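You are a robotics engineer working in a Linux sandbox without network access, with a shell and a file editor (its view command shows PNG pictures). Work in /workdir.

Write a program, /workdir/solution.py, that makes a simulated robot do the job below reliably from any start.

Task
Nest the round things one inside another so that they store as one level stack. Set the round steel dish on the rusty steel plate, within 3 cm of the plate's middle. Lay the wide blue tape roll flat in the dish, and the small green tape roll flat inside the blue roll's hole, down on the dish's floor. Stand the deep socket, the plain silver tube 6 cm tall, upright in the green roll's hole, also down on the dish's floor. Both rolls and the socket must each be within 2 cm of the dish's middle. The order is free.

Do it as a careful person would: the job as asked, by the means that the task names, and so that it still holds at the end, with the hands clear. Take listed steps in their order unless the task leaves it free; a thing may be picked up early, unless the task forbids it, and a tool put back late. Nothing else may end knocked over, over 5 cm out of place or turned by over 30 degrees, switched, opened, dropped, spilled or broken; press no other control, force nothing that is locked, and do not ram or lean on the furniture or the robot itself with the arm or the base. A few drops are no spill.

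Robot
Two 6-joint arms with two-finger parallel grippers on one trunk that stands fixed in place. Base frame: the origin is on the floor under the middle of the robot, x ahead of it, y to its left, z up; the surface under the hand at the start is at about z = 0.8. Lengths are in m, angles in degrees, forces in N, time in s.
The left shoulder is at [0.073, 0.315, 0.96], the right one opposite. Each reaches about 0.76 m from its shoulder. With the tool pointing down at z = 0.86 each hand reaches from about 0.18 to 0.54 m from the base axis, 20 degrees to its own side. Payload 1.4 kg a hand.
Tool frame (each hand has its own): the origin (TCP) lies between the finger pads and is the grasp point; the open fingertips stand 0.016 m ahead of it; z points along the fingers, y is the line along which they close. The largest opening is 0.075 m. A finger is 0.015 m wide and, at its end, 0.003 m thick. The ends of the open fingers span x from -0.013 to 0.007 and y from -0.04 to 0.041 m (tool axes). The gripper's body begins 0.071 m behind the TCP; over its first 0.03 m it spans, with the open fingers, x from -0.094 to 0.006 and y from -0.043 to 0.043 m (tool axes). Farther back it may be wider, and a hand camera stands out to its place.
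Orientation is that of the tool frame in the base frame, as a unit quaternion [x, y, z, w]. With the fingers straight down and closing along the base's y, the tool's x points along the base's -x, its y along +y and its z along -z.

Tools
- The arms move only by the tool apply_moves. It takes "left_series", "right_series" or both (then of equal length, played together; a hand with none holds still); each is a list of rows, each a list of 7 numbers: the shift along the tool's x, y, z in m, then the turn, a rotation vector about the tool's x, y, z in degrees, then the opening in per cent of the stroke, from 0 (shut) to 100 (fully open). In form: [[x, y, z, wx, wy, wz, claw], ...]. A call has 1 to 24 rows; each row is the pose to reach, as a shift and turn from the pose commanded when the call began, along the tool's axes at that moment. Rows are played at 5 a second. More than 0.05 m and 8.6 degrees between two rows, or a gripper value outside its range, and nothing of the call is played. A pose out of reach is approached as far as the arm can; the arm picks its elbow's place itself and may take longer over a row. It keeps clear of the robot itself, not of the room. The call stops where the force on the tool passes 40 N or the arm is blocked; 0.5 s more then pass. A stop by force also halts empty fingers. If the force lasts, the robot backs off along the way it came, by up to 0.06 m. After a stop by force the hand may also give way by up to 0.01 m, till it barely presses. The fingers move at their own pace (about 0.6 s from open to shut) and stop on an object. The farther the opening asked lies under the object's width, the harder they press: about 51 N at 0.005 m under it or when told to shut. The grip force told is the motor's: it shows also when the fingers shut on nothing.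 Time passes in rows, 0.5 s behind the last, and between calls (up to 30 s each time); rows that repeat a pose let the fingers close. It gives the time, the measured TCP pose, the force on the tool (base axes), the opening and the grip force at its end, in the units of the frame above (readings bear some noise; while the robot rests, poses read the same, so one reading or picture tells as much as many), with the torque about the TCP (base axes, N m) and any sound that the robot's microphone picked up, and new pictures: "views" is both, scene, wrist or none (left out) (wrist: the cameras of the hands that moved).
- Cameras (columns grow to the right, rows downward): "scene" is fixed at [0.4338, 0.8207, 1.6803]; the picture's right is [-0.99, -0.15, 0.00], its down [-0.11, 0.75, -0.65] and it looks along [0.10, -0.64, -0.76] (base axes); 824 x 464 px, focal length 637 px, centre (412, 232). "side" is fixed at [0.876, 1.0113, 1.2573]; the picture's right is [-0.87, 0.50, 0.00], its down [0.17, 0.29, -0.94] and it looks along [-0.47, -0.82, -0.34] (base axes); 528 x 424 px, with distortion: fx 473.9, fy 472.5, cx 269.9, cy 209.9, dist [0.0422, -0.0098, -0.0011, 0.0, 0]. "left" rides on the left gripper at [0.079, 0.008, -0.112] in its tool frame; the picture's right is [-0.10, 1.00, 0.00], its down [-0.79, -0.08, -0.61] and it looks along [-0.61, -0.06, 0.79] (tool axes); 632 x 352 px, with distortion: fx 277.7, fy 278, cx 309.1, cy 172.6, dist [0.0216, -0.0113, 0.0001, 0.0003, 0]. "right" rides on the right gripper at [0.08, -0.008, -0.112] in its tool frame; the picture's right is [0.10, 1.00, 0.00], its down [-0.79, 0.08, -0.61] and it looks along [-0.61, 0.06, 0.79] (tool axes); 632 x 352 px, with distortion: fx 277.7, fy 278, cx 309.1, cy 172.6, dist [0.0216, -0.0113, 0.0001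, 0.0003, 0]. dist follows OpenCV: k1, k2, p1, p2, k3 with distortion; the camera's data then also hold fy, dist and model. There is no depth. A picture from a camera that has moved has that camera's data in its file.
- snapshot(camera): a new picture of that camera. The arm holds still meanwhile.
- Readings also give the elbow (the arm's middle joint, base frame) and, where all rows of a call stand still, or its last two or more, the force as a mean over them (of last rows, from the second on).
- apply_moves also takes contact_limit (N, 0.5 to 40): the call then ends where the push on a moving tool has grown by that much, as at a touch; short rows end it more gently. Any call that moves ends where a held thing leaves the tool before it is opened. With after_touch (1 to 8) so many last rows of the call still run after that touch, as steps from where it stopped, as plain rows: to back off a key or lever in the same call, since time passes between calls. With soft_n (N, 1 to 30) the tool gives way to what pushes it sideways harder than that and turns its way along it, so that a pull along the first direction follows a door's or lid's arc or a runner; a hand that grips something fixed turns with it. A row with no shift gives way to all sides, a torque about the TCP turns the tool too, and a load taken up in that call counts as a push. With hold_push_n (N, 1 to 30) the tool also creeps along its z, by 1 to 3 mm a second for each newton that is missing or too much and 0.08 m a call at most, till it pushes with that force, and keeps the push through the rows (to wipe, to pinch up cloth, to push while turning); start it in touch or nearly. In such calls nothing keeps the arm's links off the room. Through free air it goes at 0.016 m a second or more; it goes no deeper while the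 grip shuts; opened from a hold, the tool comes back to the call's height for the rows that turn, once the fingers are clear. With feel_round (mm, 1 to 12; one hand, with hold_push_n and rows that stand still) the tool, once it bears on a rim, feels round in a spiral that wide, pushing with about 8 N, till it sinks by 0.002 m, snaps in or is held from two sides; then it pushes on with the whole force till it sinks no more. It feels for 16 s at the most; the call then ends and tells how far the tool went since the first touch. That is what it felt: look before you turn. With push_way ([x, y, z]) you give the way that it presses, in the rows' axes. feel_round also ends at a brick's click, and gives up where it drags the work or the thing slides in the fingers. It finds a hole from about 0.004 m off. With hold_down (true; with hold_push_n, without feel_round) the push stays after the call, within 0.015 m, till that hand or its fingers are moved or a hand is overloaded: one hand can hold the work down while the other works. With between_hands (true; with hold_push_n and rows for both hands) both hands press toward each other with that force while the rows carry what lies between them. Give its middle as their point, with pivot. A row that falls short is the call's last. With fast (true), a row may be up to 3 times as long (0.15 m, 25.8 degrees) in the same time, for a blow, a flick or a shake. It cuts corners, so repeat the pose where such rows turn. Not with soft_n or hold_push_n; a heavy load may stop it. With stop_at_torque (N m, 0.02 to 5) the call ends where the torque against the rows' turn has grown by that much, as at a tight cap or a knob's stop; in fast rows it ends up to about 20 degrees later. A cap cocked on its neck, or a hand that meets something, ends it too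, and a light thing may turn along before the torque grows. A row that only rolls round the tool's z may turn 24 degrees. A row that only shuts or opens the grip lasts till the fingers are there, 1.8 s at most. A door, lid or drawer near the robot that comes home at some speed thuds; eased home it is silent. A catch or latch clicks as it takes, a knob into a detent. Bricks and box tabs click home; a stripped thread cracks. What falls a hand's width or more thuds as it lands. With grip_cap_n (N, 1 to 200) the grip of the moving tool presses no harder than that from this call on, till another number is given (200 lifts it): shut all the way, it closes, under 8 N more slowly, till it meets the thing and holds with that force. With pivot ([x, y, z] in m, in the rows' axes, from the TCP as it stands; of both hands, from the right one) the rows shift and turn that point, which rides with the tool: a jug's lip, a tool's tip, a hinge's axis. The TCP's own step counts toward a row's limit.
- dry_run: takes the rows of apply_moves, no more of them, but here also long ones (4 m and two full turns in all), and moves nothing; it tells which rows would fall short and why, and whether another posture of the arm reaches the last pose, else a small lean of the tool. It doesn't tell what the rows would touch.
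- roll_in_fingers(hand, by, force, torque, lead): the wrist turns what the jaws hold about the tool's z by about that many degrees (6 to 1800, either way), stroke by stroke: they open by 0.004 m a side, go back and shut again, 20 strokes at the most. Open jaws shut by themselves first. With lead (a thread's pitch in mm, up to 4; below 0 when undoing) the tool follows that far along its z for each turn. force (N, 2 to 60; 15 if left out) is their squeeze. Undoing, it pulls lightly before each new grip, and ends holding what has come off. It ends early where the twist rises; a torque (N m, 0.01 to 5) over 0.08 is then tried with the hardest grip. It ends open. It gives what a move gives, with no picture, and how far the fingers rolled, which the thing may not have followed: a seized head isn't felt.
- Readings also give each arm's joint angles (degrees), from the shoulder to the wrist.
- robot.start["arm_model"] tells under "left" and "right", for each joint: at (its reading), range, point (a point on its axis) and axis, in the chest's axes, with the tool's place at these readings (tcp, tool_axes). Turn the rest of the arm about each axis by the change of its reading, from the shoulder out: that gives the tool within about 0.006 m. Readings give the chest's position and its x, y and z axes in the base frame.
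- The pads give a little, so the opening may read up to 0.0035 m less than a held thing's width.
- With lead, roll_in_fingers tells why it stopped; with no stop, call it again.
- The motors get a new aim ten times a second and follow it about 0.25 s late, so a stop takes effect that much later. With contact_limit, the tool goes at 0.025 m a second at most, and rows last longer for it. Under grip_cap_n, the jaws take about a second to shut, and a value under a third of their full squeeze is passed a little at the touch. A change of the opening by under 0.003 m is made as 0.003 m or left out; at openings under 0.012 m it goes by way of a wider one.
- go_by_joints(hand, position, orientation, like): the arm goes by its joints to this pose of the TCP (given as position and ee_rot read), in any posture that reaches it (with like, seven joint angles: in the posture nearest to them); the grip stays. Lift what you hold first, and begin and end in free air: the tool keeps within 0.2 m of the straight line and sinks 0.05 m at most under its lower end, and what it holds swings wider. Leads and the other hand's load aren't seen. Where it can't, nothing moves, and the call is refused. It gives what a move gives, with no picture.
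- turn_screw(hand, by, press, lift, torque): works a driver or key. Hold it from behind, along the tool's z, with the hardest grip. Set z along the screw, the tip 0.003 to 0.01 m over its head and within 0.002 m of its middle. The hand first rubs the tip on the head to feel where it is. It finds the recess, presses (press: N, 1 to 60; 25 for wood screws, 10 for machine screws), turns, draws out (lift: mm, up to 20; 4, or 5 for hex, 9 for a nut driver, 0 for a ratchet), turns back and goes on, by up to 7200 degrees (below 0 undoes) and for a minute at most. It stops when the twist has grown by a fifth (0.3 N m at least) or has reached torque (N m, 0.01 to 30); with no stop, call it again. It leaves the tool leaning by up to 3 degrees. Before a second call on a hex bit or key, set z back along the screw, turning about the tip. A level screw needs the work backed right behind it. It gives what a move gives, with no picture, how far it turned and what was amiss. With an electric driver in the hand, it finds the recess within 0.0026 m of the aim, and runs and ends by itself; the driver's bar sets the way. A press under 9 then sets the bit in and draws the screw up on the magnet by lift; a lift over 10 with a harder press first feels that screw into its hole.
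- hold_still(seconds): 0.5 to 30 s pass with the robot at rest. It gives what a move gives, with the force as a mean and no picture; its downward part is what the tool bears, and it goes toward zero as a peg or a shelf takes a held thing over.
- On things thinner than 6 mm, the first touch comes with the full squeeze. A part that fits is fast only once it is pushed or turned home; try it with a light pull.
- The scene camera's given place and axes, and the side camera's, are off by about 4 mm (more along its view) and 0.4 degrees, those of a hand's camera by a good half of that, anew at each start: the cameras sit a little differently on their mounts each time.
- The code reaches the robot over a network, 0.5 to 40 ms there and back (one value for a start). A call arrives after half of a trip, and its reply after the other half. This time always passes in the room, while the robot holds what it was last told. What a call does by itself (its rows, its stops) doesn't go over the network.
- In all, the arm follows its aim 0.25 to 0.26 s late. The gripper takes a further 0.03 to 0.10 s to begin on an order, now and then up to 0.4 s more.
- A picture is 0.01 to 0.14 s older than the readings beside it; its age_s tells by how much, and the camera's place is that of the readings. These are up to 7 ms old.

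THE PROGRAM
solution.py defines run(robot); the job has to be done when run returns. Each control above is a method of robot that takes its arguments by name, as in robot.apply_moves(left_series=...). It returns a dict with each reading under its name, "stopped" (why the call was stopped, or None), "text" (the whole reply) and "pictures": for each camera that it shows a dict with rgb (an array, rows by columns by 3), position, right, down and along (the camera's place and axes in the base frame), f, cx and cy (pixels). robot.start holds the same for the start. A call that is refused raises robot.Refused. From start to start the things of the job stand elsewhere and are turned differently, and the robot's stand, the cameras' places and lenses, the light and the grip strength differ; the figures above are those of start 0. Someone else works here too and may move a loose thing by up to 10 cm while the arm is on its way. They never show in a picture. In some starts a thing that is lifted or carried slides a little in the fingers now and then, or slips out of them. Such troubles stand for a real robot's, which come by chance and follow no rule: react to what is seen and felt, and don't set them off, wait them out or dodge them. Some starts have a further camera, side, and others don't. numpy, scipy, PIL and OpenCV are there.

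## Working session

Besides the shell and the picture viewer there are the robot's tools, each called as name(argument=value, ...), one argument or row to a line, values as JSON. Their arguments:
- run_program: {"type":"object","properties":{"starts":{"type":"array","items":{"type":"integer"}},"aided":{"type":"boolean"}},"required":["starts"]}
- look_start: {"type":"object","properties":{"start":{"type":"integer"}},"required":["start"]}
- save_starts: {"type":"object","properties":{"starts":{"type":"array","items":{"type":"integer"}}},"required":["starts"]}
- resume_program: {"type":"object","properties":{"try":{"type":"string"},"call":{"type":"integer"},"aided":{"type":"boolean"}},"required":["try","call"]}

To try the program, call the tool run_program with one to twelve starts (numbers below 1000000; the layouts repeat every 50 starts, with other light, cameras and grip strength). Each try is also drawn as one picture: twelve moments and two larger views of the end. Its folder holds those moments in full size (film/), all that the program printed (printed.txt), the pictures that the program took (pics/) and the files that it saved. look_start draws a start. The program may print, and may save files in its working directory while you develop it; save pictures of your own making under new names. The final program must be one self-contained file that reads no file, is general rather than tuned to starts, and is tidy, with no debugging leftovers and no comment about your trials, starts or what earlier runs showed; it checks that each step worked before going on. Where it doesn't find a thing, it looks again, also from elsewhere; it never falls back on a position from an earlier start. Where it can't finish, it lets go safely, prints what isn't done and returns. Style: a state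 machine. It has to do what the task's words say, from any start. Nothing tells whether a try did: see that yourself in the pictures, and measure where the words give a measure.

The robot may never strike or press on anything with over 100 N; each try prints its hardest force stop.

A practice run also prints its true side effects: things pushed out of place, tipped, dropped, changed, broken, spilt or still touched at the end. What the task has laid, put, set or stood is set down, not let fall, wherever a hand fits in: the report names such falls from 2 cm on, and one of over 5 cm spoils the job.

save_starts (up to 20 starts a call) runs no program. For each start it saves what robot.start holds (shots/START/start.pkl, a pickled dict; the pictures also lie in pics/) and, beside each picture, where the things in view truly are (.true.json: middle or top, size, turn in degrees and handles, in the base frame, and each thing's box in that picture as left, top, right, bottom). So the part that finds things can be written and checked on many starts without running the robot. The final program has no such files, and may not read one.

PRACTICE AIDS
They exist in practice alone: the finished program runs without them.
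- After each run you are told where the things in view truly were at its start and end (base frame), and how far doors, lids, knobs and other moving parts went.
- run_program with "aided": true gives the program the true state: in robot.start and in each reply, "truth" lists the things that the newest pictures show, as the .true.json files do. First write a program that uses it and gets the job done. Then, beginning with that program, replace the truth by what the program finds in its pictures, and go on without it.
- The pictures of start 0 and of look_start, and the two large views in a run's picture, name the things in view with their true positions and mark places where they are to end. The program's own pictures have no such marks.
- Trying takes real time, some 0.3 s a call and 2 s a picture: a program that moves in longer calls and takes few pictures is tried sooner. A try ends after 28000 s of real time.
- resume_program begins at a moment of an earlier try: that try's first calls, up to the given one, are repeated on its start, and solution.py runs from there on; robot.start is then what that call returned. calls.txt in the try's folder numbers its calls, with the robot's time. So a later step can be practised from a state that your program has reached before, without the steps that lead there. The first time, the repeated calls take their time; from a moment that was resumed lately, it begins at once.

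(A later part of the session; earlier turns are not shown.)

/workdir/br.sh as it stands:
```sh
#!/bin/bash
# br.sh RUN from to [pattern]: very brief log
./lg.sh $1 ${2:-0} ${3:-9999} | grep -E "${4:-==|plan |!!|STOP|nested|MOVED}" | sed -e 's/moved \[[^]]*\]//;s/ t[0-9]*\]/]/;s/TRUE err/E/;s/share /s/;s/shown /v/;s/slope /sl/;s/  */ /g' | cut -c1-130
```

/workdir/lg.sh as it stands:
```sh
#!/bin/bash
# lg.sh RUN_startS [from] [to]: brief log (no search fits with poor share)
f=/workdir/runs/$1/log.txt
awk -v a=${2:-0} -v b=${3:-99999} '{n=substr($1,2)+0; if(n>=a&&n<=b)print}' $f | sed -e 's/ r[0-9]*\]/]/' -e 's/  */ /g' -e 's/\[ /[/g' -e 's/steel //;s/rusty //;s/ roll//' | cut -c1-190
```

```bash
cd /workdir; cat src/e_scene.py
```

```text
# ---------------------------------------------------------------- what stands where

ORDER = (DISH, GREEN, BLUE, SOCKET)
NEST = {DISH: PLATE, GREEN: DISH, BLUE: GREEN, SOCKET: GREEN}
LEEWAY = {DISH: 0.017, GREEN: 0.01, BLUE: 0.011, SOCKET: 0.009}    # from the middle of the nest
SHELF = TABLE + 0.164    # what the things in the box stand on
PARKED = np.array([-30, -18, 120, 58, 90, 0.0])
OTHER_HAND = Round("other hand", 0.14, 0.0, 0.4)


class Scene:
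    """The furniture and the things of the job, as last measured."""

    def __init__(self, arms, carton):
        self.arms = arms
        self.edge = carton[0, 3] - CARTON.length / 2 - 0.3    # of the bench, on the robot's side
        self.furniture = {CARTON: carton, PLANK: shift(-0.01, 0.85, 0) @ shift(carton[:3, 3])}
        self.poses = {}
        self.riders = {}         # the dish's contents in its frame, while its own pose is unknown
        self.unpacked = False    # whether the socket has left the box

    def standing(self, *without):
        loads = [entry for arm in self.arms for entry in arm.held()]
        return [entry for entry in [*self.furniture.items(), *self.poses.items(), *loads] if entry[0] not in without]

    def obstacles(self, arm, *without):
        other, = (candidate for candidate in self.arms if candidate is not arm)
        return [(BENCH, shift(self.edge - 0.012 + BENCH.length / 2, 0, 0)), (STAND, shift(-0.04, 0, 0)),
                (CLUTTER, self.furniture[CARTON] @ shift((CARTON.length - CLUTTER.length) / 2, 0, 0)),
                (OTHER_HAND, shift(*other.frames(PARKED)[4][:2, 3], 0.9)),
                *self.standing(*without, *(shape for shape, _ in arm.held()))]

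    def room(self, points, *without):
        return np.min([shape.distance(carry(inverse(pose), points)) for shape, pose in self.standing(*without)], 0)

    def top(self, shape):
        return carry(self.poses[shape], shape.height * UP)

    def boxed(self, pose):
        return CARTON.distance(carry(inverse(self.furniture[CARTON]), pose[:3, 3])) < 0

    def free_spots(self, shape):
        """Places on the bench with room round a thing, each with the cost of being near others or the edge."""
        x, y = np.meshgrid(self.edge + shape.outer + np.arange(0.04, 0.3, 0.025), np.arange(-0.3, 0.46, 0.05))
        spots = np.c_[x.ravel(), y.ravel(), np.full(x.size, TABLE)]
        room = self.room(spots + 0.02 * UP, shape) - shape.outer
        costs = 0.1 / (spots[:, 0] - self.edge) + 0.1 / np.maximum(room, 0.01)
        return zip(shift(spots[room > 0.045]), costs[room > 0.045])

    # ---- the stack

    def contents(self):
        return [shape for shape in ORDER[1:] if {shape, DISH} <= self.poses.keys()
                and apart(self.poses[shape], self.poses[DISH]) < DISH.floor_radius]

    def on_floor(self, point):
        """The pose of a thing that stands on the dish's floor under a point."""
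        dish = self.poses[DISH]
        return dish @ shift(*carry(inverse(dish), point)[:2], DISH.floor)

    def seat(self, shape):
        """Where a thing belongs. The blue roll has to clear both the green one and the dish's wall."""
        nest = self.poses[NEST[shape]]
        if shape is DISH:
            return shift(carry(nest, PLATE.height * UP))
        middle = 0.7 * nest[:3, 3] + 0.3 * self.poses[DISH][:3, 3] if shape is BLUE else nest[:3, 3]
        return shift(self.on_floor(middle)[:3, 3])

    def in_nest(self, shape):
        """Whether a thing lies level, all the way down and near the middle of its nest."""
        if not {shape, DISH, NEST[shape]} <= self.poses.keys():
            return False
        pose = self.poses[shape]
        covered = set(self.contents()) & set(ORDER[ORDER.index(shape) + 1:])
        return (apart(pose, self.poses[NEST[shape]]) < LEEWAY[shape] * (1.6 if covered else 1) and slope(pose) < 5
                and abs(pose[2, 3] - self.seat(shape)[2, 3]) < 0.008
                and (shape is DISH or apart(pose, self.poses[DISH]) < 0.02))

    # ---- measuring

    def forget(self, shape):
        for other in self.contents() if shape is DISH else ():
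            self.riders[other] = inverse(self.poses[DISH]) @ self.poses.pop(other)
        self.poses.pop(shape, None)
        self.riders.pop(shape, None)

    def put(self, shape, pose):
        """Notes the pose of a thing. What is in the dish goes with it."""
        self.forget(shape)
        self.poses[shape] = pose = raised(pose, max(0.0, TABLE - pose[2, 3]))
        while shape is DISH and self.riders:
            other, lie = self.riders.popitem()
            self.poses[other] = pose @ lie

    def rested(self, shape):
        """The pose of a thing, levelled and at the nearest height at which it can rest."""
        pose = self.poses[shape]
        if shape in self.contents():
            return self.on_floor(pose[:3, 3])
        base = min((TABLE, TABLE + PLATE.height, SHELF), key=lambda height: abs(height - pose[2, 3]))
        return shift(*pose[:2, 3], base) @ turn("z", np.degrees(np.arctan2(pose[1, 0], pose[0, 0])))

    def measure_stack(self, view):
        """Measures the dish, its contents and the plate anew. Returns what the view bears out and what it denies."""
        seen, missed = set(), set()
        for shape in (DISH, *self.contents(), PLATE):
            if shape in self.poses:
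                if DISH in seen and shape is not PLATE:
                    found = fit(shape, self.on_floor(self.poses[shape][:3, 3]), [view], self.standing(shape), SEATED)
                else:
                    found = fit_resting(shape, self.rested(shape), view, self.standing(shape))
                if found.share > 0.72 and found.shown > 0.18:
                    self.put(shape, found.pose)
                    seen.add(shape)
                elif found.share < 0.5 and found.shown > 0.15:
                    missed.add(shape)
        return seen, missed

    def haunts(self, shape):
        """Where a thing may rest: the height, and the middle and half size of the area."""
        yield TABLE, np.array([self.edge + 0.3, 0.05]), np.array([0.33, 0.55])
        if shape is SOCKET and not self.unpacked:
            yield SHELF, self.furniture[CARTON][:2, 3] - [0.09, 0], np.array([0.09, 0.15])
        if shape is not PLATE and PLATE in self.poses:
            yield TABLE + PLATE.height, self.poses[PLATE][:2, 3], np.array([0.09, 0.09])
        if shape in ORDER[1:] and DISH in self.poses:
            yield self.poses[DISH][2, 3] + DISH.floor, self.poses[DISH][:2, 3], np.array([0.06, 0.06])

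    def areas(self, shape, near):
        """The heights at which a thing may rest, each with the area to search: all of it, or that near a point."""
        reach = 0.13 if shape is SOCKET else 0.2
        for base, middle, half in self.haunts(shape):
            low, high = middle - half, middle + half
            if near is not None:
                low, high = np.maximum(low, near[:2] - reach), np.minimum(high, near[:2] + reach)
            if (low < high).all():
                yield base, np.c_[low - shape.reach, high + shape.reach]

    def verify(self, shape, guess, view):
        """The fit of a thing near a guess, if it is good. From close by, the socket mirrors the bench that it stands on."""
        found = fit_resting(shape, guess, view, self.standing(shape))
        mirroring = shape is SOCKET and guess[2, 3] < TABLE + 0.006 and np.linalg.norm(view.eye - guess[:3, 3]) < 0.4
        good = found.share > (0.62 if mirroring else 0.75) and found.shown > {PLATE: 0.18, SOCKET: 0.5}.get(shape, 0.25)
        return found if good else None

    def search(self, shape, view, near=None):
        """The best match for a level thing in a view."""
        best, merit = None, 0
        for base, area in self.areas(shape, near):
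            for score, guess in propose(shape, view, area, base, self.standing(shape)):
                possible = base == SHELF or self.room(guess[:3, 3] + 0.01 * UP, PLATE, *ORDER) > 0
                found = possible and self.verify(shape, guess, view)
                if found and score * found.share ** 2 > merit:
                    best, merit = found, score * found.share ** 2
        return best

    def search_under_dish(self, view):
        """The best match for the plate under the dish, which hides its rust."""
        guesses = shift(*self.poses[DISH][:2, 3], TABLE) @ turn("z", np.arange(0, 180, 10))
        fits = filter(None, (self.verify(PLATE, guess, view) for guess in guesses))
        return max(fits, key=lambda found: found.share ** 3 * found.shown, default=None)

    def spot_fallen(self, view, near=None):
        """Searches a view for the socket on its side, which keeps the way round that it had; tells whether it is found."""
        for area in [area for base, area in self.areas(SOCKET, near) if base == TABLE and self.unpacked]:
            for pose in propose_fallen(view, area, self.standing(SOCKET)):
                axis = carry(pose, np.linspace(0.1, 0.9, 5)[:, None] * SOCKET.height * UP)
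                if self.room(axis - 0.006 * UP, SOCKET).min() > 0.004 and axis[2, 0] > self.edge:
                    turned = pose[:3, 2] @ self.poses.get(SOCKET, pose)[:3, 2] < 0
                    self.put(SOCKET, pose @ END_OVER_END if turned else pose)
                    return True
        return False

    def spot(self, shape, views):
        """Searches views for a thing of which no pose is known; tells whether it is found."""
        for view in views:
            found = shape not in self.poses and self.search(shape, view)
            if found:
                self.put(shape, found.pose)
            elif shape is SOCKET and shape not in self.poses:
                self.spot_fallen(view)
        return shape in self.poses

    def sight(self, shape, view, near):
        """Measures a thing where it was, or else near a point; tells whether it is there."""
        lying = shape is SOCKET and shape in self.poses and fallen(self.poses[shape])
        if lying and self.spot_fallen(view, near):
            return True
        found = shape in self.poses and not lying and self.verify(shape, self.rested(shape), view)
        found = found or self.search(shape, view, near)
        if not found and shape is PLATE and DISH in self.poses and self.poses[DISH][2, 3] > TABLE + 0.006:
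            found = self.search_under_dish(view)
        if not found and shape in self.poses and shape in ORDER[:3]:
            askew = fit_widely(shape, self.poses[shape], view, self.standing(shape), LOOSE)
            found = askew.share > 0.8 and askew.shown > 0.4 and askew
        if found:
            self.put(shape, found.pose)
        return bool(found) or (shape is SOCKET and not lying and self.spot_fallen(view, near))

    def outlooks(self, arm, middle):
        """Postures from which to see one stretch of the bench from many sides, each moved as little as will free it."""
        changes = np.array(grid((-1, 0, 1), (-2, -1, 0, 1, 2), (-1, 0, 1), (-1, 0, 1), (0, 1)))
        for wanted in ((0.15, 0.14, 0, 10), (0.15, 0.06, -40, 0), (0.17, 0.06, -35, 30), (0.18, 0.02, 0, 35),
                       (0.17, 0, 35, 30), (0.15, 0, 40, 0), (0.15, -0.04, 0, 0), (0.15, -0.14, 0, 15)):
            x, y, swing, tilt, distance = (changes.T * [0.03, 0.05, 18, 12, 0.04] + [*wanted, 0.25]).T
            points = np.stack(np.broadcast_arrays(self.edge + x, middle - arm.sign * y, TABLE))
            joints = arm.joints_for(viewpoints(points.T, aimed(arm.heading(points) - arm.sign * swing, tilt), distance))
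            clear = np.isfinite(arm.strain(joints)) & (arm.clearance(joints, self.obstacles(arm), STROKE) > 0.03)
            if clear.any():
                yield joints[clear][([1, 0.8, 2, 1.5, 1.2] @ changes ** 2)[clear].argmin()]

    def lookouts(self, arm, point, size):
        """Postures for a look at a point, the best first and each well apart from those before."""
        if arm.load:
            lie = arm.load[1]
            orientations = turn("z", np.arange(0, 360, 10)) @ inverse(lie) @ shift(lie[:3, 3])
            aside = np.copysign(0.09, lie[1, 3])
        else:
            swing, tilt, roll = grid(np.arange(-45, 46, 15), np.arange(0, 81, 10), (-90, -45, 0, 45, 90))
            orientations, aside = aimed(arm.heading(point) + swing, tilt, roll), 0.0
        which, distance = grid(np.arange(len(orientations)), 0.17 + size + np.array([0, 0.04, 0.1]))
        tools = viewpoints(point, orientations[which], distance) @ shift(0, aside, 0)
        joints, eyes = arm.joints_for(tools), carry(tools, [CAMERA])[:, 0]
        slant = np.degrees(np.arccos(unit(eyes - point)[:, 2]))
        costs = arm.strain(joints) + (np.maximum(slant - 25, 0) / 20) ** 2 + 12 * distance
        taken = []
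        for k in np.argsort(costs)[:np.isfinite(costs).sum()]:
            if all(np.linalg.norm(eyes[k] - eye) > 0.08 for eye in taken) and not any(
                    shape.hides(carry(inverse(pose), [point]), carry(inverse(pose), eyes[k]), 0.003)[0]
                    for shape, pose in self.furniture.items()
            ) and arm.clearance(joints[k], self.obstacles(arm), STROKE) > 0.025:
                taken.append(eyes[k])
                yield joints[k]
```

```bash
cd /workdir; sed -n 1,270p src/f_job.py
```

```text
# ---------------------------------------------------------------- the job

ROUNDS = 10      # of planning for each thing
SETBACKS = 12    # after which the job is given up; a vain search counts as several


class State(Enum):
    SURVEY = auto()
    CHOOSE = auto()
    PLAN = auto()
    DRAG = auto()
    GRASP = auto()
    PLACE = auto()
    SEEK = auto()
    CHECK = auto()
    RECOVER = auto()
    FINISH = auto()
    END = auto()


@dataclass
class Transfer:
    cost: float
    arm: Arm
    grasp: Grasp
    pick: np.ndarray           # the turn about the thing's axis at which it is taken
    spot: np.ndarray = None    # where it is set down for a new grasp, if not in its nest
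    attempts: int = 0          # at setting it down


class Job:
    def __init__(self, robot):
        self.robot = robot
        self.arms = [Arm(robot, side) for side in ("left", "right")]
        self.scene = self.thing = self.transfer = None
        self.surveyed = False
        self.seen_by = {}    # the arm whose camera last measured each thing
        self.nested = set()
        self.rounds = dict.fromkeys(ORDER, 0)
        self.setbacks = 0

    def run(self):
        state = State.SURVEY
        while state is not State.END:
            try:
                state = getattr(self, state.name.lower())()
            except Exception as trouble:    # a setback or a refused call; whatever it is, the hand has to be freed
                print(f"{state.name.lower()}: {trouble}")
                self.setbacks += 1
                overdue = self.setbacks - SETBACKS
                state = State.RECOVER if overdue < 4 else State.FINISH if overdue < 7 else State.END
        left = [shape.name for shape in ORDER if shape not in self.nested]
        print("Not in place: " + ", ".join(left) if left else "All four things are nested on the plate.")

    # ---- moving

    def go(self, posture, opening=None):
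        if opening is not None and not self.arm.load:
            self.arm.opening = opening
        if not self.arm.travel(posture, self.scene.obstacles(self.arm)):
            raise Setback(f"no clear way for the {self.arm.side} arm")

    def park(self, arm):
        self.arm = arm
        if np.abs(arm.joints - PARKED).max() > 5:
            self.go(PARKED)

    def take_up(self, arm):
        """Makes an arm the working one and has the other out of its way."""
        for other in self.arms:
            if other is not arm:
                self.park(other)
        self.arm = arm

    def let_go(self, pose):
        """Opens the fingers and notes where the thing is left."""
        self.arm.load, self.seen_by[self.thing] = None, None
        self.scene.put(self.thing, pose)
        if self.thing is SOCKET:
            self.scene.unpacked = not self.scene.boxed(pose)
        self.arm.grip(self.transfer.grasp.release)

    # ---- looking

    def fixed_views(self):
        return [View(self.robot.snapshot(camera=name)["pictures"][name])
                for name in ("scene", "side") if name in self.robot.start["pictures"]]

    def visit(self, postures, count):
        """Yields the views from so many of the postures, passing over those to which there is no clear way."""
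        arm = self.arm
        if not arm.load:
            arm.opening = STROKE
        reached = (posture for posture in itertools.islice(postures, count + 3)
                   if arm.travel(posture, self.scene.obstacles(arm)))
        for _ in itertools.islice(reached, count):
            yield arm.view()

    def looks(self, point, size, count):
        return self.visit(self.scene.lookouts(self.arm, point, size), count)

    def sight(self, shape, view, near):
        there = self.scene.sight(shape, view, near)
        self.seen_by[shape] = self.arm if there else None
        return there

    def clues(self, shape):
        """Points to look at for a thing, and how often: where it was, where the fixed cameras have it, all over."""
        scene = self.scene
        in_box = [carry(scene.furniture[CARTON], [-0.11, y, CARTON.height + 0.015])
                  for y in (0.11, -0.05) if shape is SOCKET and not scene.unpacked]
        if shape in scene.poses:
            yield scene.top(shape), 2
        elif in_box:
            yield in_box[0], 2
        if shape is PLATE and DISH in scene.poses and scene.poses[DISH][2, 3] > TABLE + 0.006:
            scene.forget(shape)
            yield scene.poses[DISH][:3, 3], 3
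        if not self.arm.load:
            self.park(self.arm)
        for view in self.fixed_views():
            scene.forget(shape)
            if scene.spot(shape, [view]):
                yield scene.top(shape), 2
        on_bench = [np.array([scene.edge + x, y, TABLE + 0.02])
                    for x, y in ((0.15, 0.3), (0.38, 0.3), (0.15, 0.1), (0.15, -0.1), (0.15, -0.3), (0.15, 0.5))]
        for point in on_bench + in_box:
            scene.forget(shape)
            yield point, 1
        scene.forget(shape)

    def locate(self, shape, arm=None):
        """Looks for a thing with a hand's camera till it is found, and has a second look if it is off to a side."""
        for point, count in self.clues(shape):
            self.take_up(arm or self.arms[int(point[1] < -0.08 and point[2] < SHELF)])
            for _ in range(3):
                if not any(self.sight(shape, view, point) for view in self.looks(point, shape.reach, count)):
                    break
                aim, point, count = point, self.scene.top(shape), 2
                if np.linalg.norm(point - aim) < 0.05:
                    return
        self.setbacks += SETBACKS // 3
        raise Setback(f"the {shape.name} is not to be found")

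    def find_bore(self):
        """Looks along the fallen socket to tell its open end from its closed one, and returns its pose."""
        scene, arm, pose = self.scene, self.arm, self.scene.poses[SOCKET]
        middle = carry(pose, SOCKET.height / 2 * UP)
        postures = (posture for posture in scene.lookouts(arm, middle, SOCKET.reach)
                    if abs(facing(pose, carry(arm.tool_at(posture), CAMERA))) > 0.52)
        for view in self.visit(postures, 2):
            if scene.spot_fallen(view, middle):
                ends = [scene.poses[SOCKET], scene.poses[SOCKET] @ END_OVER_END]
                away, toward = sorted(ends, key=lambda end: facing(end, view.eye))
                scene.put(SOCKET, toward if shows_bore(view, toward) else away)
                return scene.poses[SOCKET]
        raise Setback("the ends of the fallen socket are not to be told apart")

    def confirm(self, pose):
        """Measures the thing from close by; tells whether it is still about where the plan has it."""
        if not self.sight(self.thing, self.arm.view(), pose[:3, 3]):
            return False
        change = difference(self.scene.poses[self.thing], pose)
        return np.linalg.norm(change[:3]) < 0.015 and np.linalg.norm(change[3:]) < 10

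    def inspect(self, view):
        """Measures how the thing lies in the fingers; tells whether it is seen there."""
        arm = self.arm
        (thing, pose), = arm.held()
        axes, pad, solids = np.kron(np.eye(2), arm.tool[:3, :3]), carry(arm.tool, PAD), self.scene.standing(thing)
        found = fit(thing, pose, [view], solids, axes * [0.002, 0.001, 0.002, 2, 1.5, 1.5], about=pad)
        if found.share < 0.8 or found.strayed > 3:
            swing = [1.5, 2, 1.5] if thing is SOCKET else [4, 7, 3]
            slid = fit_widely(thing, raised(pose, -0.006), view, solids, axes * [0.006, 0.001, 0.008, *swing], pad)
            found = slid if slid.share > found.share + 0.05 or found.strayed > 3 else found
        seen = found.share > 0.6 and found.shown > 0.2
        if seen:
            arm.load = thing, inverse(arm.tool) @ found.pose
        return seen

    def holding(self):
        """Whether the thing is in the fingers. The dish's wall is too thin for their opening to tell."""
        arm = self.arm
        return abs(arm.width - self.transfer.grasp.width) < 0.006 and (self.inspect(arm.view()) or self.thing is not DISH)

    def calibrate(self, arm, middle):
        """Looks at the bench from several sides and corrects the arm's readings by its grain."""
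        self.take_up(arm)
        scene, pictures, postures = self.scene, [], []
        for view in self.visit(scene.outlooks(arm, middle), 8):
            pictures.append(view.picture)
            postures.append(arm.joints)
        arm.find_fingers(pictures)
        views = [arm.view(*entry) for entry in zip(pictures, postures)]
        grains = [grain(view, scene.standing()) for view in views]
        matches = {(i, j): match(grains[i], grains[j]) for i, j in itertools.combinations(range(len(views)), 2)}
        if sum(len(pairs) > 0 for pairs in matches.values()) < 4:
            raise Setback(f"the {arm.side} hand sees too little of the bench")
        arm.calibrate(np.array(postures), np.array([view.eye for view in views]), matches)
        return [arm.view(*entry) for entry in zip(pictures, postures)]

    # ---- planning

    def neighbours(self, pose):
        """The parts of the stack among which the fingers have to work at a pose."""
        poses = self.scene.poses
        if DISH in poses and apart(pose, poses[DISH]) < DISH.floor_radius:
            return DISH, PLATE, *self.scene.contents()
        return (PLATE,) if pose[2, 3] > TABLE + 0.008 and not fallen(pose) else ()

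    def holds(self, arm, pose):
        """The grasps that an arm can have on the thing at a pose, each with its cost and turn; the best first."""
        scene, thing, near, holds = self.scene, self.thing, self.neighbours(pose), []
        solids = scene.obstacles(arm, thing, *near)
        if thing is DISH and BLUE in near:
            solids.append((replace(BLUE, outer=BLUE.outer - 0.004), scene.poses[BLUE]))
        for grasp in rim_grasps(pose) if scene.boxed(pose) else side_grasps() if fallen(pose) else grasps(thing):
            if set(near) - {thing, PLATE}:
                grasp = replace(grasp, opening=grasp.release)
            cost, pick = best_turn(arm, pose, grasp, grasp.exit, solids)
            if np.isfinite(cost):
                holds.append((cost + grasp.cost, grasp, pick))
        return sorted(holds, key=lambda hold: hold[0])

    def landing(self, arm, goal, grasp):
        """The cost of setting the thing down at a goal with a grasp, and the best turn for that."""
        solids = self.scene.obstacles(arm, self.thing, *self.neighbours(goal))
        return best_turn(arm, raised(goal, 0.003), grasp, HOVER * UP, solids)

    def direct(self, pose):
        """The best transfer of the thing from a pose into its nest."""
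        seat = self.scene.seat(self.thing)
        ways = [Transfer(cost + self.landing(arm, seat, grasp)[0], arm, grasp, pick)
                for arm in self.arms for cost, grasp, pick in self.holds(arm, pose)]
        return min((way for way in ways if np.isfinite(way.cost)), key=lambda way: way.cost, default=None)

    def stopovers(self, arm, pose, cost, grasp, pick, lie=np.eye(4)):
        """Transfers to free spots on the bench."""
        for spot, risk in self.scene.free_spots(self.thing):
            more = self.landing(arm, spot @ lie, grasp)[0] + risk + 3 * apart(spot, pose)
            if np.isfinite(more):
                yield Transfer(cost + more, arm, grasp, pick, spot @ lie)

    def staged(self, pose):
        """The best transfer of the thing to a spot from which it can be put into its nest."""
        ways = [way for arm in self.arms for hold in self.holds(arm, pose)[:None if fallen(pose) else 3]
                for way in self.stopovers(arm, pose, *hold)]
        return next((way for way in sorted(ways, key=lambda way: way.cost)[:40] if self.direct(way.spot)), None)

    def relaid(self, pose):
        """The best transfer of the fallen socket to a spot and heading from which it can be stood up."""
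        lies = shift(0, 0, SOCKET.outer) @ turn("z", np.arange(0, 360, 45)) @ TOPPLE
        ways = [way for arm in self.arms for hold in self.holds(arm, pose)[:2] for lie in lies
                for way in self.stopovers(arm, pose, *hold, lie)]
        return next((way for way in sorted(ways, key=lambda way: way.cost)[:60:4] if self.staged(way.spot)), None)

    def as_held(self):
        return replace(self.transfer.grasp, tool=inverse(self.arm.load[1]))

    def goal(self):
        """Where the thing is to go. The blue roll leaves more room on the side of the fingers."""
        if self.transfer.spot is not None:
            return self.transfer.spot
        aside = 0.0025 * unit((self.arm.tool - self.arm.held()[0][1])[:3, 3] * [1, 1, 0])
        return shift(aside * (self.thing is BLUE)) @ self.scene.seat(self.thing)

    def hooks(self, arm, pose):
```

```bash
cd /workdir; sed -n 271,520p src/f_job.py
```

```text
        """Tool poses, from the thing's place, in which the shut fingers reach into it; the best first."""
        swing, tilt, roll, inset = grid(range(-30, 31, 10), range(26, 63, 4), range(-90, 91, 15), (0.025, 0.015))
        tips = turn("z", arm.heading(pose[:3, 3]) + swing) @ shift(inset - self.thing.inner, 0, self.thing.height - 0.01)
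        hooks = tips @ aimed(0, tilt, roll) @ shift(0.001, 0, -0.016)
        joints = arm.joints_for(shift(pose[:3, 3]) @ hooks)
        costs = arm.strain(joints) + (tilt / 25) ** 2 - 400 * inset
        clear = arm.clearance(joints, self.scene.obstacles(arm, self.thing), 0.0) > 0.004
        return [hooks[k] for k in np.argsort(costs) if clear[k] and np.isfinite(costs[k])][:30]

    def pulls(self, arm, pose):
        """Clear ways along which to draw the thing, each with the cost of the grasp at its end."""
        for length, veer in itertools.product((0.06, 0.1, 0.14, 0.19), (0, -20, 20)):
            way = carry(turn("z", arm.heading(pose[:3, 3]) + veer), [-length, 0, 0])
            path = pose[:3, 3] + np.linspace(0.25, 1, 4)[:, None] * way
            if self.scene.room(path, self.thing).min() > self.thing.outer + 0.01:
                for cost, _, _ in self.holds(arm, shift(0.8 * way) @ pose)[:1]:
                    yield cost + 20 * length, arm, way

    # ---- the states

    def survey(self):
        left, right = self.arms
        for arm in self.arms:
            arm.anchor()
            if self.scene is None:
                arm.follow([np.r_[arm.joints[0], PARKED[1:]], PARKED])
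            else:
                self.park(arm)
        views = self.fixed_views()
        carton = find_carton(views)
        if carton is None:
            raise Setback("the cardboard box is not to be seen")
        self.scene = scene = Scene(self.arms, carton)
        glance = right.picture(), right.joints
        pail = scene.furniture[PAIL] = find_pail([views[0], right.view(*glance)], scene.standing())
        for shape in (BLUE, GREEN, DISH, PLATE):
            scene.spot(shape, views)
        scene.furniture[PAIL] = shift(0.09 * unit((right.base - pail[:3, 3]) * [1, 1, 0])) @ pail
        close = self.calibrate(right, -0.12)
        scene.furniture[PAIL] = find_pail([views[0], right.view(*glance), *close[:2]], scene.standing(PAIL))
        close += self.calibrate(left, 0.2)
        for shape in (BLUE, GREEN, DISH, PLATE):
            scene.spot(shape, close)
        self.surveyed = True
        return State.CHOOSE

    def choose(self):
        waiting = [shape for shape in ORDER if shape not in self.nested]
        if not waiting or self.setbacks >= SETBACKS or self.rounds[waiting[0]] >= ROUNDS:
            return State.FINISH
        self.thing = waiting[0]
        self.rounds[self.thing] += 1
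        return State.PLAN

    def plan(self):
        scene, thing, nest = self.scene, self.thing, NEST[self.thing]
        for shape in (*([] if thing is DISH else [DISH]), nest, thing):
            if not self.seen_by.get(shape) or shape not in scene.poses:
                self.locate(shape)
        if scene.in_nest(thing):
            self.nested.add(thing)
            return State.CHOOSE
        pose = scene.poses[thing]
        if fallen(pose):
            pose = self.find_bore()
            self.transfer = self.staged(pose) or self.relaid(pose)
        else:
            self.transfer = (None if scene.boxed(pose) else self.direct(pose)) or self.staged(pose)
        if not self.transfer:
            return State.DRAG
        self.take_up(self.transfer.arm)
        if thing is DISH and self.seen_by[nest] is not self.arm:
            self.locate(nest, self.arm)
        if scene.boxed(pose) and self.seen_by[thing] is not self.arm:
            self.locate(thing, self.arm)
        return State.GRASP

    def drag(self):
        """Hooks the shut fingers into a thing that is out of reach and draws it to where it can be grasped."""
        scene, thing = self.scene, self.thing
        pose = scene.poses[thing]
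        pulls = [pull for arm in self.arms for pull in self.pulls(arm, pose)] if thing is not SOCKET else []
        for _, arm, way in sorted(pulls, key=lambda pull: pull[0]):
            path = shift(pose[:3, 3] + np.linspace(0, 1, 5)[:, None] * way)
            for hook in self.hooks(arm, pose):
                joints = arm.joints_for(np.concatenate([path, raised(path[[0, -1]], 0.03)]) @ hook)
                if np.isfinite(arm.strain(joints)).all() \
                        and arm.clearance(joints, scene.obstacles(arm, thing), 0.0).min() > 0.003:
                    self.pull(arm, hook, way)
                    return State.CHOOSE
        raise Setback(f"no grasp fits the {thing.name} where it is")

    def pull(self, arm, hook, way):
        poses, thing = self.scene.poses, self.thing
        self.take_up(arm)
        self.go(arm.joints_for(raised(shift(poses[thing][:3, 3]) @ hook, 0.03)), 0.0)
        if self.confirm(poses[thing]):
            tool = shift(poses[thing][:3, 3]) @ hook
            arm.settle(raised(tool, 0.016))
            arm.glide(tool)
            for part in (0.33, 0.67, 1):
                arm.glide(shift(part * way) @ tool, free=False)
            arm.settle(shift(0.96 * way + 0.035 * UP) @ tool, 0.005, (1, 1, 1))
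            self.scene.put(thing, shift(way) @ poses[thing])
            self.seen_by[thing] = None

    def grasp(self):
        scene, thing, arm, grasp = self.scene, self.thing, self.arm, self.transfer.grasp
        hold, pose = self.transfer.pick @ grasp.tool, scene.poses[thing]
        back = edgewise(pose @ hold, grasp.exit)
        self.go(arm.joints_for(shift(back) @ pose @ hold), grasp.opening)
        if not scene.boxed(pose) and not self.confirm(pose):
            return State.CHOOSE
        tool = scene.poses[thing] @ hold
        arm.settle(shift(0.55 * back) @ tool)
        arm.glide(tool)
        arm.settle(tool)
        if arm.miss(tool) > 0.007:
            raise Setback(f"the fingers do not get round the {thing.name}")
        arm.grip(0.0)
        if abs(arm.width - grasp.width) > 0.006:
            raise Setback(f"the fingers closed to {arm.width} m, not on the {thing.name}")
        scene.forget(thing)
        arm.load = thing, inverse(hold)
        arm.glide(shift(grasp.exit) @ arm.tool)
        arm.settle(shift(grasp.exit) @ tool, 0.006, (1, 1, 1))
        if not self.holding():
            raise Setback(f"the {thing.name} is not in the fingers")
        return State.PLACE

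    def place(self):
        scene, thing, arm, transfer = self.scene, self.thing, self.arm, self.transfer
        nest = NEST[thing] if transfer.spot is None else None
        transfer.attempts += 1
        cost, put = self.landing(arm, self.goal(), self.as_held())
        if not np.isfinite(cost):
            raise Setback(f"the {thing.name} cannot be set down as it is held")

        def tool(height):
            return raised(self.goal(), height) @ put @ inverse(arm.load[1])

        self.go(arm.joints_for(tool(HOVER)))
        borne_out = not nest or transfer.attempts > 1
        for height in (HOVER, 0.03):
            arm.settle(tool(height), 0.003)
            view = arm.view()
            self.inspect(view)
            seen, missed = scene.measure_stack(view) if nest else ((), ())
            borne_out = nest in seen or (borne_out and nest not in missed)
            if nest in missed:
                break
        if not borne_out:
            arm.glide(tool(HOVER))
            return State.SEEK
        if nest and thing is not DISH:
            arm.settle(tool(0.025), 0.0012, (1, 1, 0.3))
        arm.glide(tool(0.006), 0.006)
        if arm.tool[2, 3] < tool(0.012)[2, 3]:
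            arm.settle(tool(0.005), 0.002, (1, 1, 0))
        arm.glide(tool(-0.002 if nest else -0.005), 0.004, free=False)
        seen = self.inspect(arm.view())
        (_, pose), = arm.held()
        down = pose[2, 3] < self.goal()[2, 3] + 0.009 and abs(slope(pose) - slope(self.goal())) < 9
        if not down and (nest or (seen and transfer.attempts < 5)):
            raise Setback(f"the {thing.name} does not go down level")
        arm.relax()
        self.let_go(pose)
        above = shift(edgewise(arm.tool, HOVER * UP)) @ arm.tool
        arm.glide(above, 0.008)
        arm.settle(above, 0.012, (1, 1, 1))
        return State.CHECK

    def seek(self):
        """Looks for the nest with the load in hand. If the stack has been moved, the load has to wait on the bench."""
        base = PLATE if self.thing is DISH else DISH
        before = self.scene.poses[base]
        self.locate(base, self.arm)
        if self.transfer.attempts >= 3 or (base is DISH and apart(before, self.scene.poses[base]) > 0.008):
            self.set_aside()
        return State.PLACE

    def set_aside(self):
        ways = self.stopovers(self.arm, self.arm.tool, 0.0, self.as_held(), self.transfer.pick)
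        self.transfer.spot = min(ways, key=lambda way: way.cost, default=self.transfer).spot

    def check(self):
        """Looks at the stack from up to three sides and notes what is well nested."""
        scene = self.scene
        expected, self.nested = self.nested | set(filter(scene.in_nest, ORDER)), set()
        if not expected:
            return State.CHOOSE
        if DISH not in scene.poses:
            self.locate(DISH)
        point = scene.top(DISH)
        for view in self.looks(point, DISH.outer - 0.03, 3):
            if self.sight(DISH, view, point):
                seen, missed = scene.measure_stack(view)
                doubts = (expected - seen) | (missed & {PLATE})
                if doubts:
                    lost = {shape for shape in (*ORDER, PLATE) if shape in doubts and not scene.sight(shape, view, point)}
                    seen = scene.measure_stack(view)[0] - ({DISH} if PLATE in lost else set())
                self.nested |= {shape for shape in seen & expected if scene.in_nest(shape)}
            if self.nested == expected:
                break
        for shape in expected:
            self.seen_by[shape] = self.arm if shape in self.nested else None
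        if DISH not in self.nested:
            self.seen_by[PLATE] = None
        return State.CHOOSE

    def recover(self):
        """Frees the hand, finds out whether it still holds the thing and picks the way on."""
        arm, scene, transfer = self.arm, self.scene, self.transfer
        if not self.surveyed:
            return State.SURVEY if self.setbacks < 3 else State.FINISH
        arm.grip(arm.opening if arm.load or arm.opening > 0 else arm.width + 0.008)
        if arm.load and not self.holding():
            (_, pose), = arm.held()
            self.let_go(shift(*pose[:2, 3], SHELF if scene.boxed(raised(pose, -0.08)) else TABLE))
        if arm.clearance(arm.joints, scene.obstacles(arm)) < 0.012:
            arm.glide(raised(arm.tool, HOVER))
        arm.anchor()
        self.seen_by.clear()
        if not arm.load:
            return State.CHECK
        if transfer.attempts >= 2 or self.setbacks >= SETBACKS or NEST[self.thing] not in scene.poses:
            self.set_aside()
        return State.PLACE

    def unload(self):
        """Lowers the load onto whatever is under it and lets go."""
        arm = self.arm
        for _ in range(6):
            skin = carry(arm.held()[0][1], self.thing.skin())
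            gap = min(skin[:, 2].min() - TABLE, self.scene.room(skin, self.thing).min())
            arm.glide(raised(arm.tool, -max(gap, 0)), free=False)
        arm.relax()
        self.let_go(arm.held()[0][1])
        arm.glide(raised(arm.tool, HOVER))

    def finish(self):
        if self.arm.load:
            self.unload()
        for arm in self.arms if self.scene else ():
            self.park(arm)
        return State.END


def run(robot):
    Job(robot).run()
```

```bash
cd /workdir; cat cf.py; echo ------; cat cb.py; echo ------; cat cc.py; echo -----; cat tp.py; echo -----; cat t9.py; echo ----; cat devhooks.py
```

```text
from fv import *
import core as C,time
np.set_printoptions(precision=1,suppress=True)
D=pickle.load(open('close.pkl','rb'));rng=np.random.default_rng(0)
for s,d in D.items():
    F,P=loadfits(d['run']);V=[mkview(v,P) for v in d['views']];sol=[(SH[n],p) for n,p in d['poses'].items() if n!='socket'];o=[]
    for k in range(3):
        g=C.shift(*(d['guess'] if k==0 else d['true'][:2,3]+rng.choice([-.02,.02],2)),.8)@C.turn('z',[0,3,-3][k]);t=time.time()
        f=C.fit(C.CARTON,g,V,sol,C.SLIDING,(20,16,12,8,5,3))
        o.append('%s s%.2f'%(C.difference(f.pose,d['true'])[[0,1,5]]*[1000,1000,1],f.share))
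    print(s,*o,'%.1fs'%(time.time()-t))
------
import pickle,numpy as np,core as C
np.set_printoptions(precision=0,suppress=True,linewidth=200)
P,_=pickle.load(open('runs/023_start130/play.pkl','rb'));L=C.Linkage('left');L.assume(np.r_[0,-.2,.1,-1.2,-1.1,5.9,np.zeros(6)])
box=C.shift(.668+.107,.065-.1325,.8);B=C.Fingers(.075).balls()
for p in P:
    if 74<=p['n']<=84 or 96<=p['n']<=100 or 181<=p['n']<=188:
        if 'q1' not in p: continue
        T=L.tool_at(p['q1']);g=C.CARTON.distance(C.carry(C.inverse(box)@T,B[:,:3]))-B[:,3];k=g.argmin()
        corner=C.carry(C.inverse(T),[.585,.09,1.01])
        print(p['n'],'gap %.0f'%(g[k]*1000),B[k]*1000,'corner in tool',corner*1000,'lag',np.round((p['aims'][-1]-p['q1'])*10),'tcp',T[:3,3]*1000)
------
"""re-run the calibration offline; cache the close views"""
from tp import *
from fv import loadfits
import re
out={}
for run in sorted(glob.glob('runs/02[13]_*')):
    s=int(run.split('start')[1]);j=setup(s%50);_,CAL=pickle.load(open(run+'/play.pkl','rb'));F,P=loadfits(run);views=[]
    l=[x for x in open(run+'/log.txt') if 'furniture' in x][0];v=np.array(re.search(r'box.: array\(\[(.*?)\]',l).group(1).split(','),float)/1000
    true=j.scene.furniture[C.CARTON];last=int(l[1:].split()[0]);ids=set()
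    for arm in j.arms[::-1]:
        cal=[c for c in CAL if c[0]==arm.side and 6<c[1]<=last and not (c[1] in ids or ids.add(c[1]))]
        def visit(postures,count):
            for c in cal:
                arm.joints,arm.width=c[2],c[3];yield arm.view(dict(c[4],rgb=P[c[1]]),c[2])
        j.visit=visit;j.take_up=lambda a:None
        views+=j.calibrate(arm,0)
    out[s]=dict(guess=v,true=true,poses={k.name:p for k,p in j.scene.poses.items()},views=[dict(id=V.picture['id'],pose=V.pose,free=np.packbits(V.free>0),cam={k:x for k,x in V.picture.items() if k!='rgb'}) for V in views],run=run)
    print(s,len(views),end='; ',flush=True)
pickle.dump(out,open('close.pkl','wb'))
-----
"""offline planning from the truth"""
from dev import *
import core as C,time,sys
np.set_printoptions(precision=0,suppress=True,linewidth=190)
N={'steel plate':C.PLATE,'steel parts dish':C.DISH,'masking tape':C.BLUE,'insulating tape':C.GREEN,'deep socket':C.SOCKET}
class R:
    class Refused(Exception): pass
def setup(s):
    d,T=load(s);r=R();r.start=d;j=C.Job(r);so=np.array(T['deep socket']['centre'])
    j.scene=sc=C.Scene(j.arms,C.shift(so[0]+.11,so[1]-.134,.8));sc.furniture[C.PAIL]=C.shift(so[0]-.044,so[1]-.515,.8)
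    for n,sh in N.items():
        c=np.array(T[n]['centre']);sc.poses[sh]=C.shift(c-[0,0,sh.height/2])@C.turn('z',T[n]['yaw'] if sh is C.PLATE else 0)
    for a in j.arms: a.joints=C.PARKED.copy();a.follow=lambda p,*k,a=a:setattr(a,'joints',np.array(p[-1]))
    return j
def tilt(T): return round(float(np.degrees(np.arccos(np.clip(-T[2,2],-1,1)))))
def job(s,j=None):
    j=j or setup(s);sc=j.scene;o=[]
    for th in C.ORDER:
        j.thing=th
        for k in range(4):
            pose=sc.poses[th];t=(None if sc.boxed(pose) else j.direct(pose)) or j.staged(pose)
            try:
                if not t:
                    def pull(arm,hook,way): o.append('drag%d/%d'%(np.linalg.norm(way)*100,tilt(hook)));j.take_up(arm);j.go(arm.joints_for(C.raised(C.shift(pose[:3,3])@hook,.03)),0.);sc.put(th,C.shift(way)@pose);arm.joints=arm.joints_for(C.shift(way+pose[:3,3]+[0,0,.035])@hook)
                    j.pull=pull;j.drag();continue
                j.take_up(t.arm);a=t.arm;j.transfer=t
                if not list(C.itertools.islice(sc.lookouts(a,C.carry(pose,th.height*C.UP),th.reach),1)): o.append('NOLOOK')
                hold=t.pick@t.grasp.tool;j.go(a.joints_for(C.shift(t.grasp.exit)@pose@hold),t.grasp.opening);sc.forget(th);a.load=th,C.inverse(hold);a.opening=0
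                g=j.goal();c,put=j.landing(a,g,j.as_held());j.go(a.joints_for(C.raised(g,C.HOVER)@put@hold));a.load=None;a.opening=t.grasp.release;sc.put(th,g)
                o.append('%s%d:%.0f'%(a.side[0].upper(),tilt(t.grasp.tool),t.cost)+('>%d,%d'%((g[0,3]-sc.edge)*100,g[1,3]*100) if t.spot is not None else ''))
                if t.spot is None: break
            except C.Setback as e: o.append('FAIL(%s)'%e);j.arm.load=None;sc.put(th,sc.seat(th));break
        o.append('|')
    return o
if __name__=='__main__':
    for s in (map(int,sys.argv[1:]) if sys.argv[1:] else range(40)):
        t=time.time();print(s,*job(s),'%.0fs'%(time.time()-t),flush=True)
-----
from tp import *
for s in (22,10,7,39,6,1,3,5,0):
    j=setup(s);j.thing=C.SOCKET;sc=j.scene;o=[]
    for dx in (0,.004,.008):
        pose=C.shift(dx,0,0)@sc.poses[C.SOCKET];h=j.holds(j.arms[0],pose)
        o.append('%d:%.1f %s J3 %.0f'%(tilt(h[0][1].tool),h[0][0],h[0][1].exit*1000,j.arms[0].joints_for(C.shift(h[0][1].exit)@pose@h[0][2]@h[0][1].tool)[2]) if h else '-')
    print(s,pose[:2,3]*1000,o)
----

# ======== dev hooks
import time as _time, pickle as _pk, traceback as _tb
np.set_printoptions(precision=1,suppress=True,linewidth=200)
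_T0=_time.time();_S={'t':0,'n':0,'pic':0,'truth':{}};_FITS=[]
_NAMES={'steel plate':PLATE,'steel parts dish':DISH,'masking tape':BLUE,'insulating tape':GREEN,'deep socket':SOCKET}
_LOG=open('log.txt','w')
def _p(*a): print(f"[{_S['n']} t{_S['t']:.0f} r{_time.time()-_T0:.0f}]",*a,flush=True,file=_LOG)
_print=print
def print(*a,**k):
    if 'file' not in k: _p('!!',*a)
    _print(*a,**k)
def _truth(d):
    for t in d.get('truth') or []:
        if t['name'] in _NAMES:
            k=_NAMES[t['name']];o=_S['truth'].get(k);_S['truth'][k]=t;j=_S.get('job')
            if o and j and not (j.arm.load and j.thing is k) and (np.linalg.norm(np.subtract(o['centre'],t['centre']))>.02 or abs(o['tilt']-t['tilt'])>15): _p('MOVED',k.name,np.array(o['centre'])*1000,np.array(t['centre'])*1000,'yaw',o['yaw'],t['yaw'],'tilt',t['tilt'])
class _Robot:
    def __init__(s,r): s.r=r;s.start=r.start;s.Refused=r.Refused;_truth(r.start)
    def __getattr__(s,k):
        def call(**kw):
            d=getattr(s.r,k)(**kw);_S['n']+=1;_S['t']=d.get('t',_S['t']);_truth(d)
            for p in (d.get('pictures') or {}).values(): p['id']=_S['n']
            if d.get('stopped'): _p('STOP',d['stopped'])
            return d
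        return call
def _wrap(cls,name,after=None,before=None):
    f=getattr(cls,name)
    def g(s,*a,**k):
        if before: before(s,*a,**k)
        r=f(s,*a,**k)
        if after: after(s,r,*a,**k)
        return r
    setattr(cls,name,g)
for _st in State:
    if _st is not State.END: _wrap(Job,_st.name.lower(),before=lambda s,n=_st.name:_p('==',n,s.thing.name if s.thing else ''))
def _tilt(T): return round(float(np.degrees(np.arccos(np.clip(-T[2,2],-1,1)))))
def _plan(s,r):
    t=s.transfer
    if t: _p('plan',t.arm.side,'cost %.1f'%t.cost,'tilt',_tilt(t.grasp.tool),'spot',None if t.spot is None else t.spot[:2,3]*1000,'q',t.arm.joints_for(s.scene.poses[s.thing]@t.pick@t.grasp.tool))
_wrap(Job,'plan',_plan)
_wrap(Job,'calibrate',lambda s,r,arm,m:_p('cal',arm.side,'views',len(r),'bias',arm.bias,'mount',difference(arm.mount,np.eye(4))[:3]*1000,'edge %.0f'%(s.scene.edge*1000)))
def _gl(s,r,tool,*a,**k):
    if VERBOSE: _p('  glide',s.side,tool[:3,3]*1000,'err',difference(s.tool,tool)*np.r_[[1000]*3,[1]*3],'sag',s.sag)
_wrap(Arm,'glide',_gl)
_wrap(Arm,'settle',lambda s,r,tool,*a:_p('  settled',tool[:3,3]*1000,'err',difference(s.tool,tool)*np.r_[[1000]*3,[1]*3]))
_wrap(Arm,'grip',lambda s,r,o:_p('  grip',o,'width',s.width))
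_wrap(Arm,'travel',lambda s,r,g,*a:_p('  travel',s.side,s.tool[:3,3]*1000,'tilt',_tilt(s.tool),'dq',s.joints-g))
_fit=fit
_fitw=fit_widely
def fit(*a,**k):
    r=_fit(*a,**k)
    return r if _S.get('wide') else _note(r,'fit',*a)
_fitr=fit_resting
def fit_resting(*a):
    _S['wide']=1;r=_fitr(*a);_S['wide']=0
    return _note(r,'fit',*a,RESTING)
def fit_widely(*a):
    _S['wide']=1;r=_fitw(*a);_S['wide']=0
    return _note(r,'wide',*a)
def _note(r,kind,shape,guess,view,solids,spread,*a):
    if isinstance(shape,Fingers) or shape is CARTON: return r
    views=view if isinstance(view,list) else [view];kind='seat' if spread is SEATED else 'hand' if kind=='fit' and spread is not RESTING else kind
    c=carry(r.pose,[0,0,shape.height/2]);t=_S['truth'].get(shape);pid=[v.picture.get('id',0) for v in views]
    _p('    '+kind,shape.name,pid,'at',r.pose[:3,3]*1000,'slope %.1f share %.2f shown %.2f'%(slope(r.pose),r.share,r.shown),'moved',(r.pose[:3,3]-guess[:3,3])*1000,*(('TRUE err',(c-t['centre'])*1000,t['tilt']) if t else ()))
    _FITS.append(dict(kind=kind,args=a,name=shape.name,guess=guess,spread=spread,pose=r.pose,share=r.share,shown=r.shown,truth=t,solids=[(s.name,p) for s,p in solids],
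        views=[dict(id=v.picture.get('id',0),pose=v.pose,free=np.packbits(v.free>0),cam={k:x for k,x in v.picture.items() if k!='rgb'}) for v in views]))
    for v in views: _PICS.setdefault((v.picture.get('id',0),v.picture['rgb'].shape),v.picture['rgb'])
    return r
_wrap(Job,'survey',lambda s,r:_p('furniture',{k.name:v[:2,3]*1000 for k,v in s.scene.furniture.items()}))
_wrap(Job,'check',lambda s,r:_p('nested',[k.name for k in ORDER if k in s.nested]))
_wrap(Job,'run',before=lambda s:_S.update(job=s))
_PLAY=[];_CAL=[]
_wrap(Arm,'play',lambda s,r,aims:_PLAY[-1].update(q1=s.joints),lambda s,aims:_PLAY.append(dict(side=s.side,q0=s.joints,a0=s.aim,aims=np.array(aims),sag=s.sag,load=s.load and s.load[0].name,n=_S['n'])))
_wrap(Arm,'view',lambda s,r,picture=None,joints=None:(_CAL.append((s.side,r.picture['id'],s.joints if joints is None else joints,s.width,{k:x for k,x in r.picture.items() if k!='rgb'},dict(_S['truth']))),_PICS.setdefault((r.picture['id'],r.picture['rgb'].shape),r.picture['rgb'])))
_PICS={};VERBOSE=False
_run=run
def _loud(name):
    f=getattr(Job,name)
    def g(s):
        try: return f(s)
        except Setback: raise
        except Exception: print('CRASH',_tb.format_exc());raise
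    setattr(Job,name,g)
for _st in State:
    if _st is not State.END: _loud(_st.name.lower())
def run(robot):
    if int(robot.start['pictures']['scene']['f']*1000)%3: robot.start['pictures'].pop('side',None);_p('!! NOSIDE')
    try: _run(_Robot(robot))
    except Exception: print(_tb.format_exc())
    _pk.dump((_PLAY,[(*c[:5],{k.name:v for k,v in c[5].items()}) for c in _CAL]),open('play.pkl','wb'))
    _LOG.close();_pk.dump((_FITS,{k:cv2.imencode('.png',v)[1] for k,v in _PICS.items()}),open('fits.pkl','wb'))
```

```bash
cd /workdir; python3 cb.py; ./br.sh 023_start130 60 130; ls runs/023_start130/ runs/023_start130/film
```

```text
74 gap 10 [-80. -62. -68.  20.] corner in tool [-114.  -34.  -93.] lag [  4.  24. -12. -52.  17.  17.] tcp [563. 144. 871.]
76 gap 10 [-80. -62. -68.  20.] corner in tool [-115.  -35.  -94.] lag [  8.  49.  -0. -94.  48.  35.] tcp [567. 140. 866.]
77 gap 9 [-80. -62. -68.  20.] corner in tool [-116.  -36.  -96.] lag [   8.   63.   -1. -101.   76.   51.] tcp [567. 140. 865.]
78 gap 9 [-80. -62. -68.  20.] corner in tool [-116.  -36.  -97.] lag [   9.   62.    9. -101.   78.   52.] tcp [566. 139. 864.]
79 gap 8 [-80. -62. -68.  20.] corner in tool [-116.  -37.  -98.] lag [ 10.  62.   6. -94.  83.  47.] tcp [566. 137. 862.]
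80 gap 8 [-80. -62. -68.  20.] corner in tool [-116.  -37.  -98.] lag [ 11.  62.   5. -89.  84.  47.] tcp [567. 136. 861.]
81 gap 8 [-80. -62. -68.  20.] corner in tool [-116.  -37.  -99.] lag [ 12.  61.   3. -85.  86.  43.] tcp [567. 135. 861.]
82 gap 7 [-80. -62. -68.  20.] corner in tool [-116.  -37.  -99.] lag [ 13.  59.  -2. -89.  86.  42.] tcp [567. 135. 861.]
83 gap 7 [-80. -62. -68.  20.] corner in tool [-116.  -37.  -99.] lag [ 14.  59.   7. -88.  87.  41.] tcp [567. 135. 861.]
96 gap 6 [-80. -62. -68.  20.] corner in tool [-115.  -36. -100.] lag [  5.  50.   4. -81.  65.  40.] tcp [571. 138. 862.]
97 gap 6 [-80. -62. -68.  20.] corner in tool [-116.  -37. -101.] lag [  6.  59.   5. -81.  72.  47.] tcp [570. 137. 860.]
98 gap 6 [-80. -62. -68.  20.] corner in tool [-116.  -37. -101.] lag [  7.  58.   5. -81.  75.  44.] tcp [570. 136. 860.]
99 gap 6 [-80. -62. -68.  20.] corner in tool [-116.  -37. -101.] lag [  7.  58.   5. -79.  77.  43.] tcp [570. 135. 860.]
100 gap 5 [-80. -62. -68.  20.] corner in tool [-116.  -37. -102.] lag [  8.  58.   2. -74.  78.  40.] tcp [570. 134. 859.]
181 gap -4 [-80. -62. -68.  20.] corner in tool [-115.  -41. -117.] lag [ 0. 10.  2. -9.  3.  2.] tcp [593. 138. 848.]
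182 gap -6 [-80. -62. -68.  20.] corner in tool [-117.  -44. -118.] lag [ -2.   8.   3. -11.   8.   2.] tcp [593. 140. 846.]
183 gap -6 [-80. -62. -68.  20.] corner in tool [-117.  -44. -118.] lag [ -2.   8.   3. -13.   8.   2.] tcp [593. 141. 846.]
184 gap -6 [-80. -62. -68.  20.] corner in tool [-117.  -44. -118.] lag [ -2.   8.   3. -15.   8.   2.] tcp [593. 141. 846.]
185 gap -5 [-80. -62. -68.  20.] corner in tool [-129.  -44. -132.] lag [ -0.  13.   4. -16.  20.   8.] tcp [595. 139. 827.]
186 gap -5 [-80. -62. -68.  20.] corner in tool [-131.  -42. -140.] lag [  2.   7.   6. -18.  19.  10.] tcp [594. 139. 820.]
187 gap -5 [-80. -62. -68.  20.] corner in tool [-130.  -41. -140.] lag [ -0.  -6.   7. -21.  16.  10.] tcp [593. 138. 821.]
188 gap -6 [-80. -62. -68.  20.] corner in tool [-132.  -43. -139.] lag [ -2.  -4.   1. -15.  16.  10.] tcp [595. 141. 821.]
[69] == CHECK dish
[71] nested ['dish']
[71] == CHOOSE dish
[71] == PLAN green
[73] plan left cost 5.8 tilt 35 spot None q [15.6 50. 73.3 24.4 80.4 -22. ]
[73] == GRASP green
[85] STOP stopped in row 6 (left hand): the force on the tool passed its limit at 40 N (the readings are from after the stop); the
[85] !! grasp: the left arm stopped: stopped in row 6 (left hand): the force on the tool passed its limit at 40 N (the readings ar
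[85] == RECOVER green
[87] == CHECK green
[90] nested ['dish']
[90] == CHOOSE green
[90] == PLAN green
[92] plan left cost 5.8 tilt 35 spot None q [15.6 50. 73.4 24.3 80.4 -21.8]
[92] == GRASP green
[112] !! grasp: the fingers do not get round the green
[112] == RECOVER green
[115] !! recover: the left arm is held back
[115] == RECOVER green
[118] == CHECK green
[120] nested ['dish']
[120] == CHOOSE green
[120] == PLAN green
[122] plan left cost 5.9 tilt 35 spot None q [15. 51.1 71.1 26.4 77.4 -26.6]
[122] == GRASP green
runs/023_start130/:
calls.txt
film
film.png
fits.pkl
log.txt
pics
play.pkl
printed.txt
solution.py

runs/023_start130/film:
00_0s.png
01_26s.png
02_60s.png
03_85s.png
04_108s.png
05_141s.png
06_189s.png
07_238s.png
08_297s.png
09_368s.png
10_484s.png
11_570s.png
```

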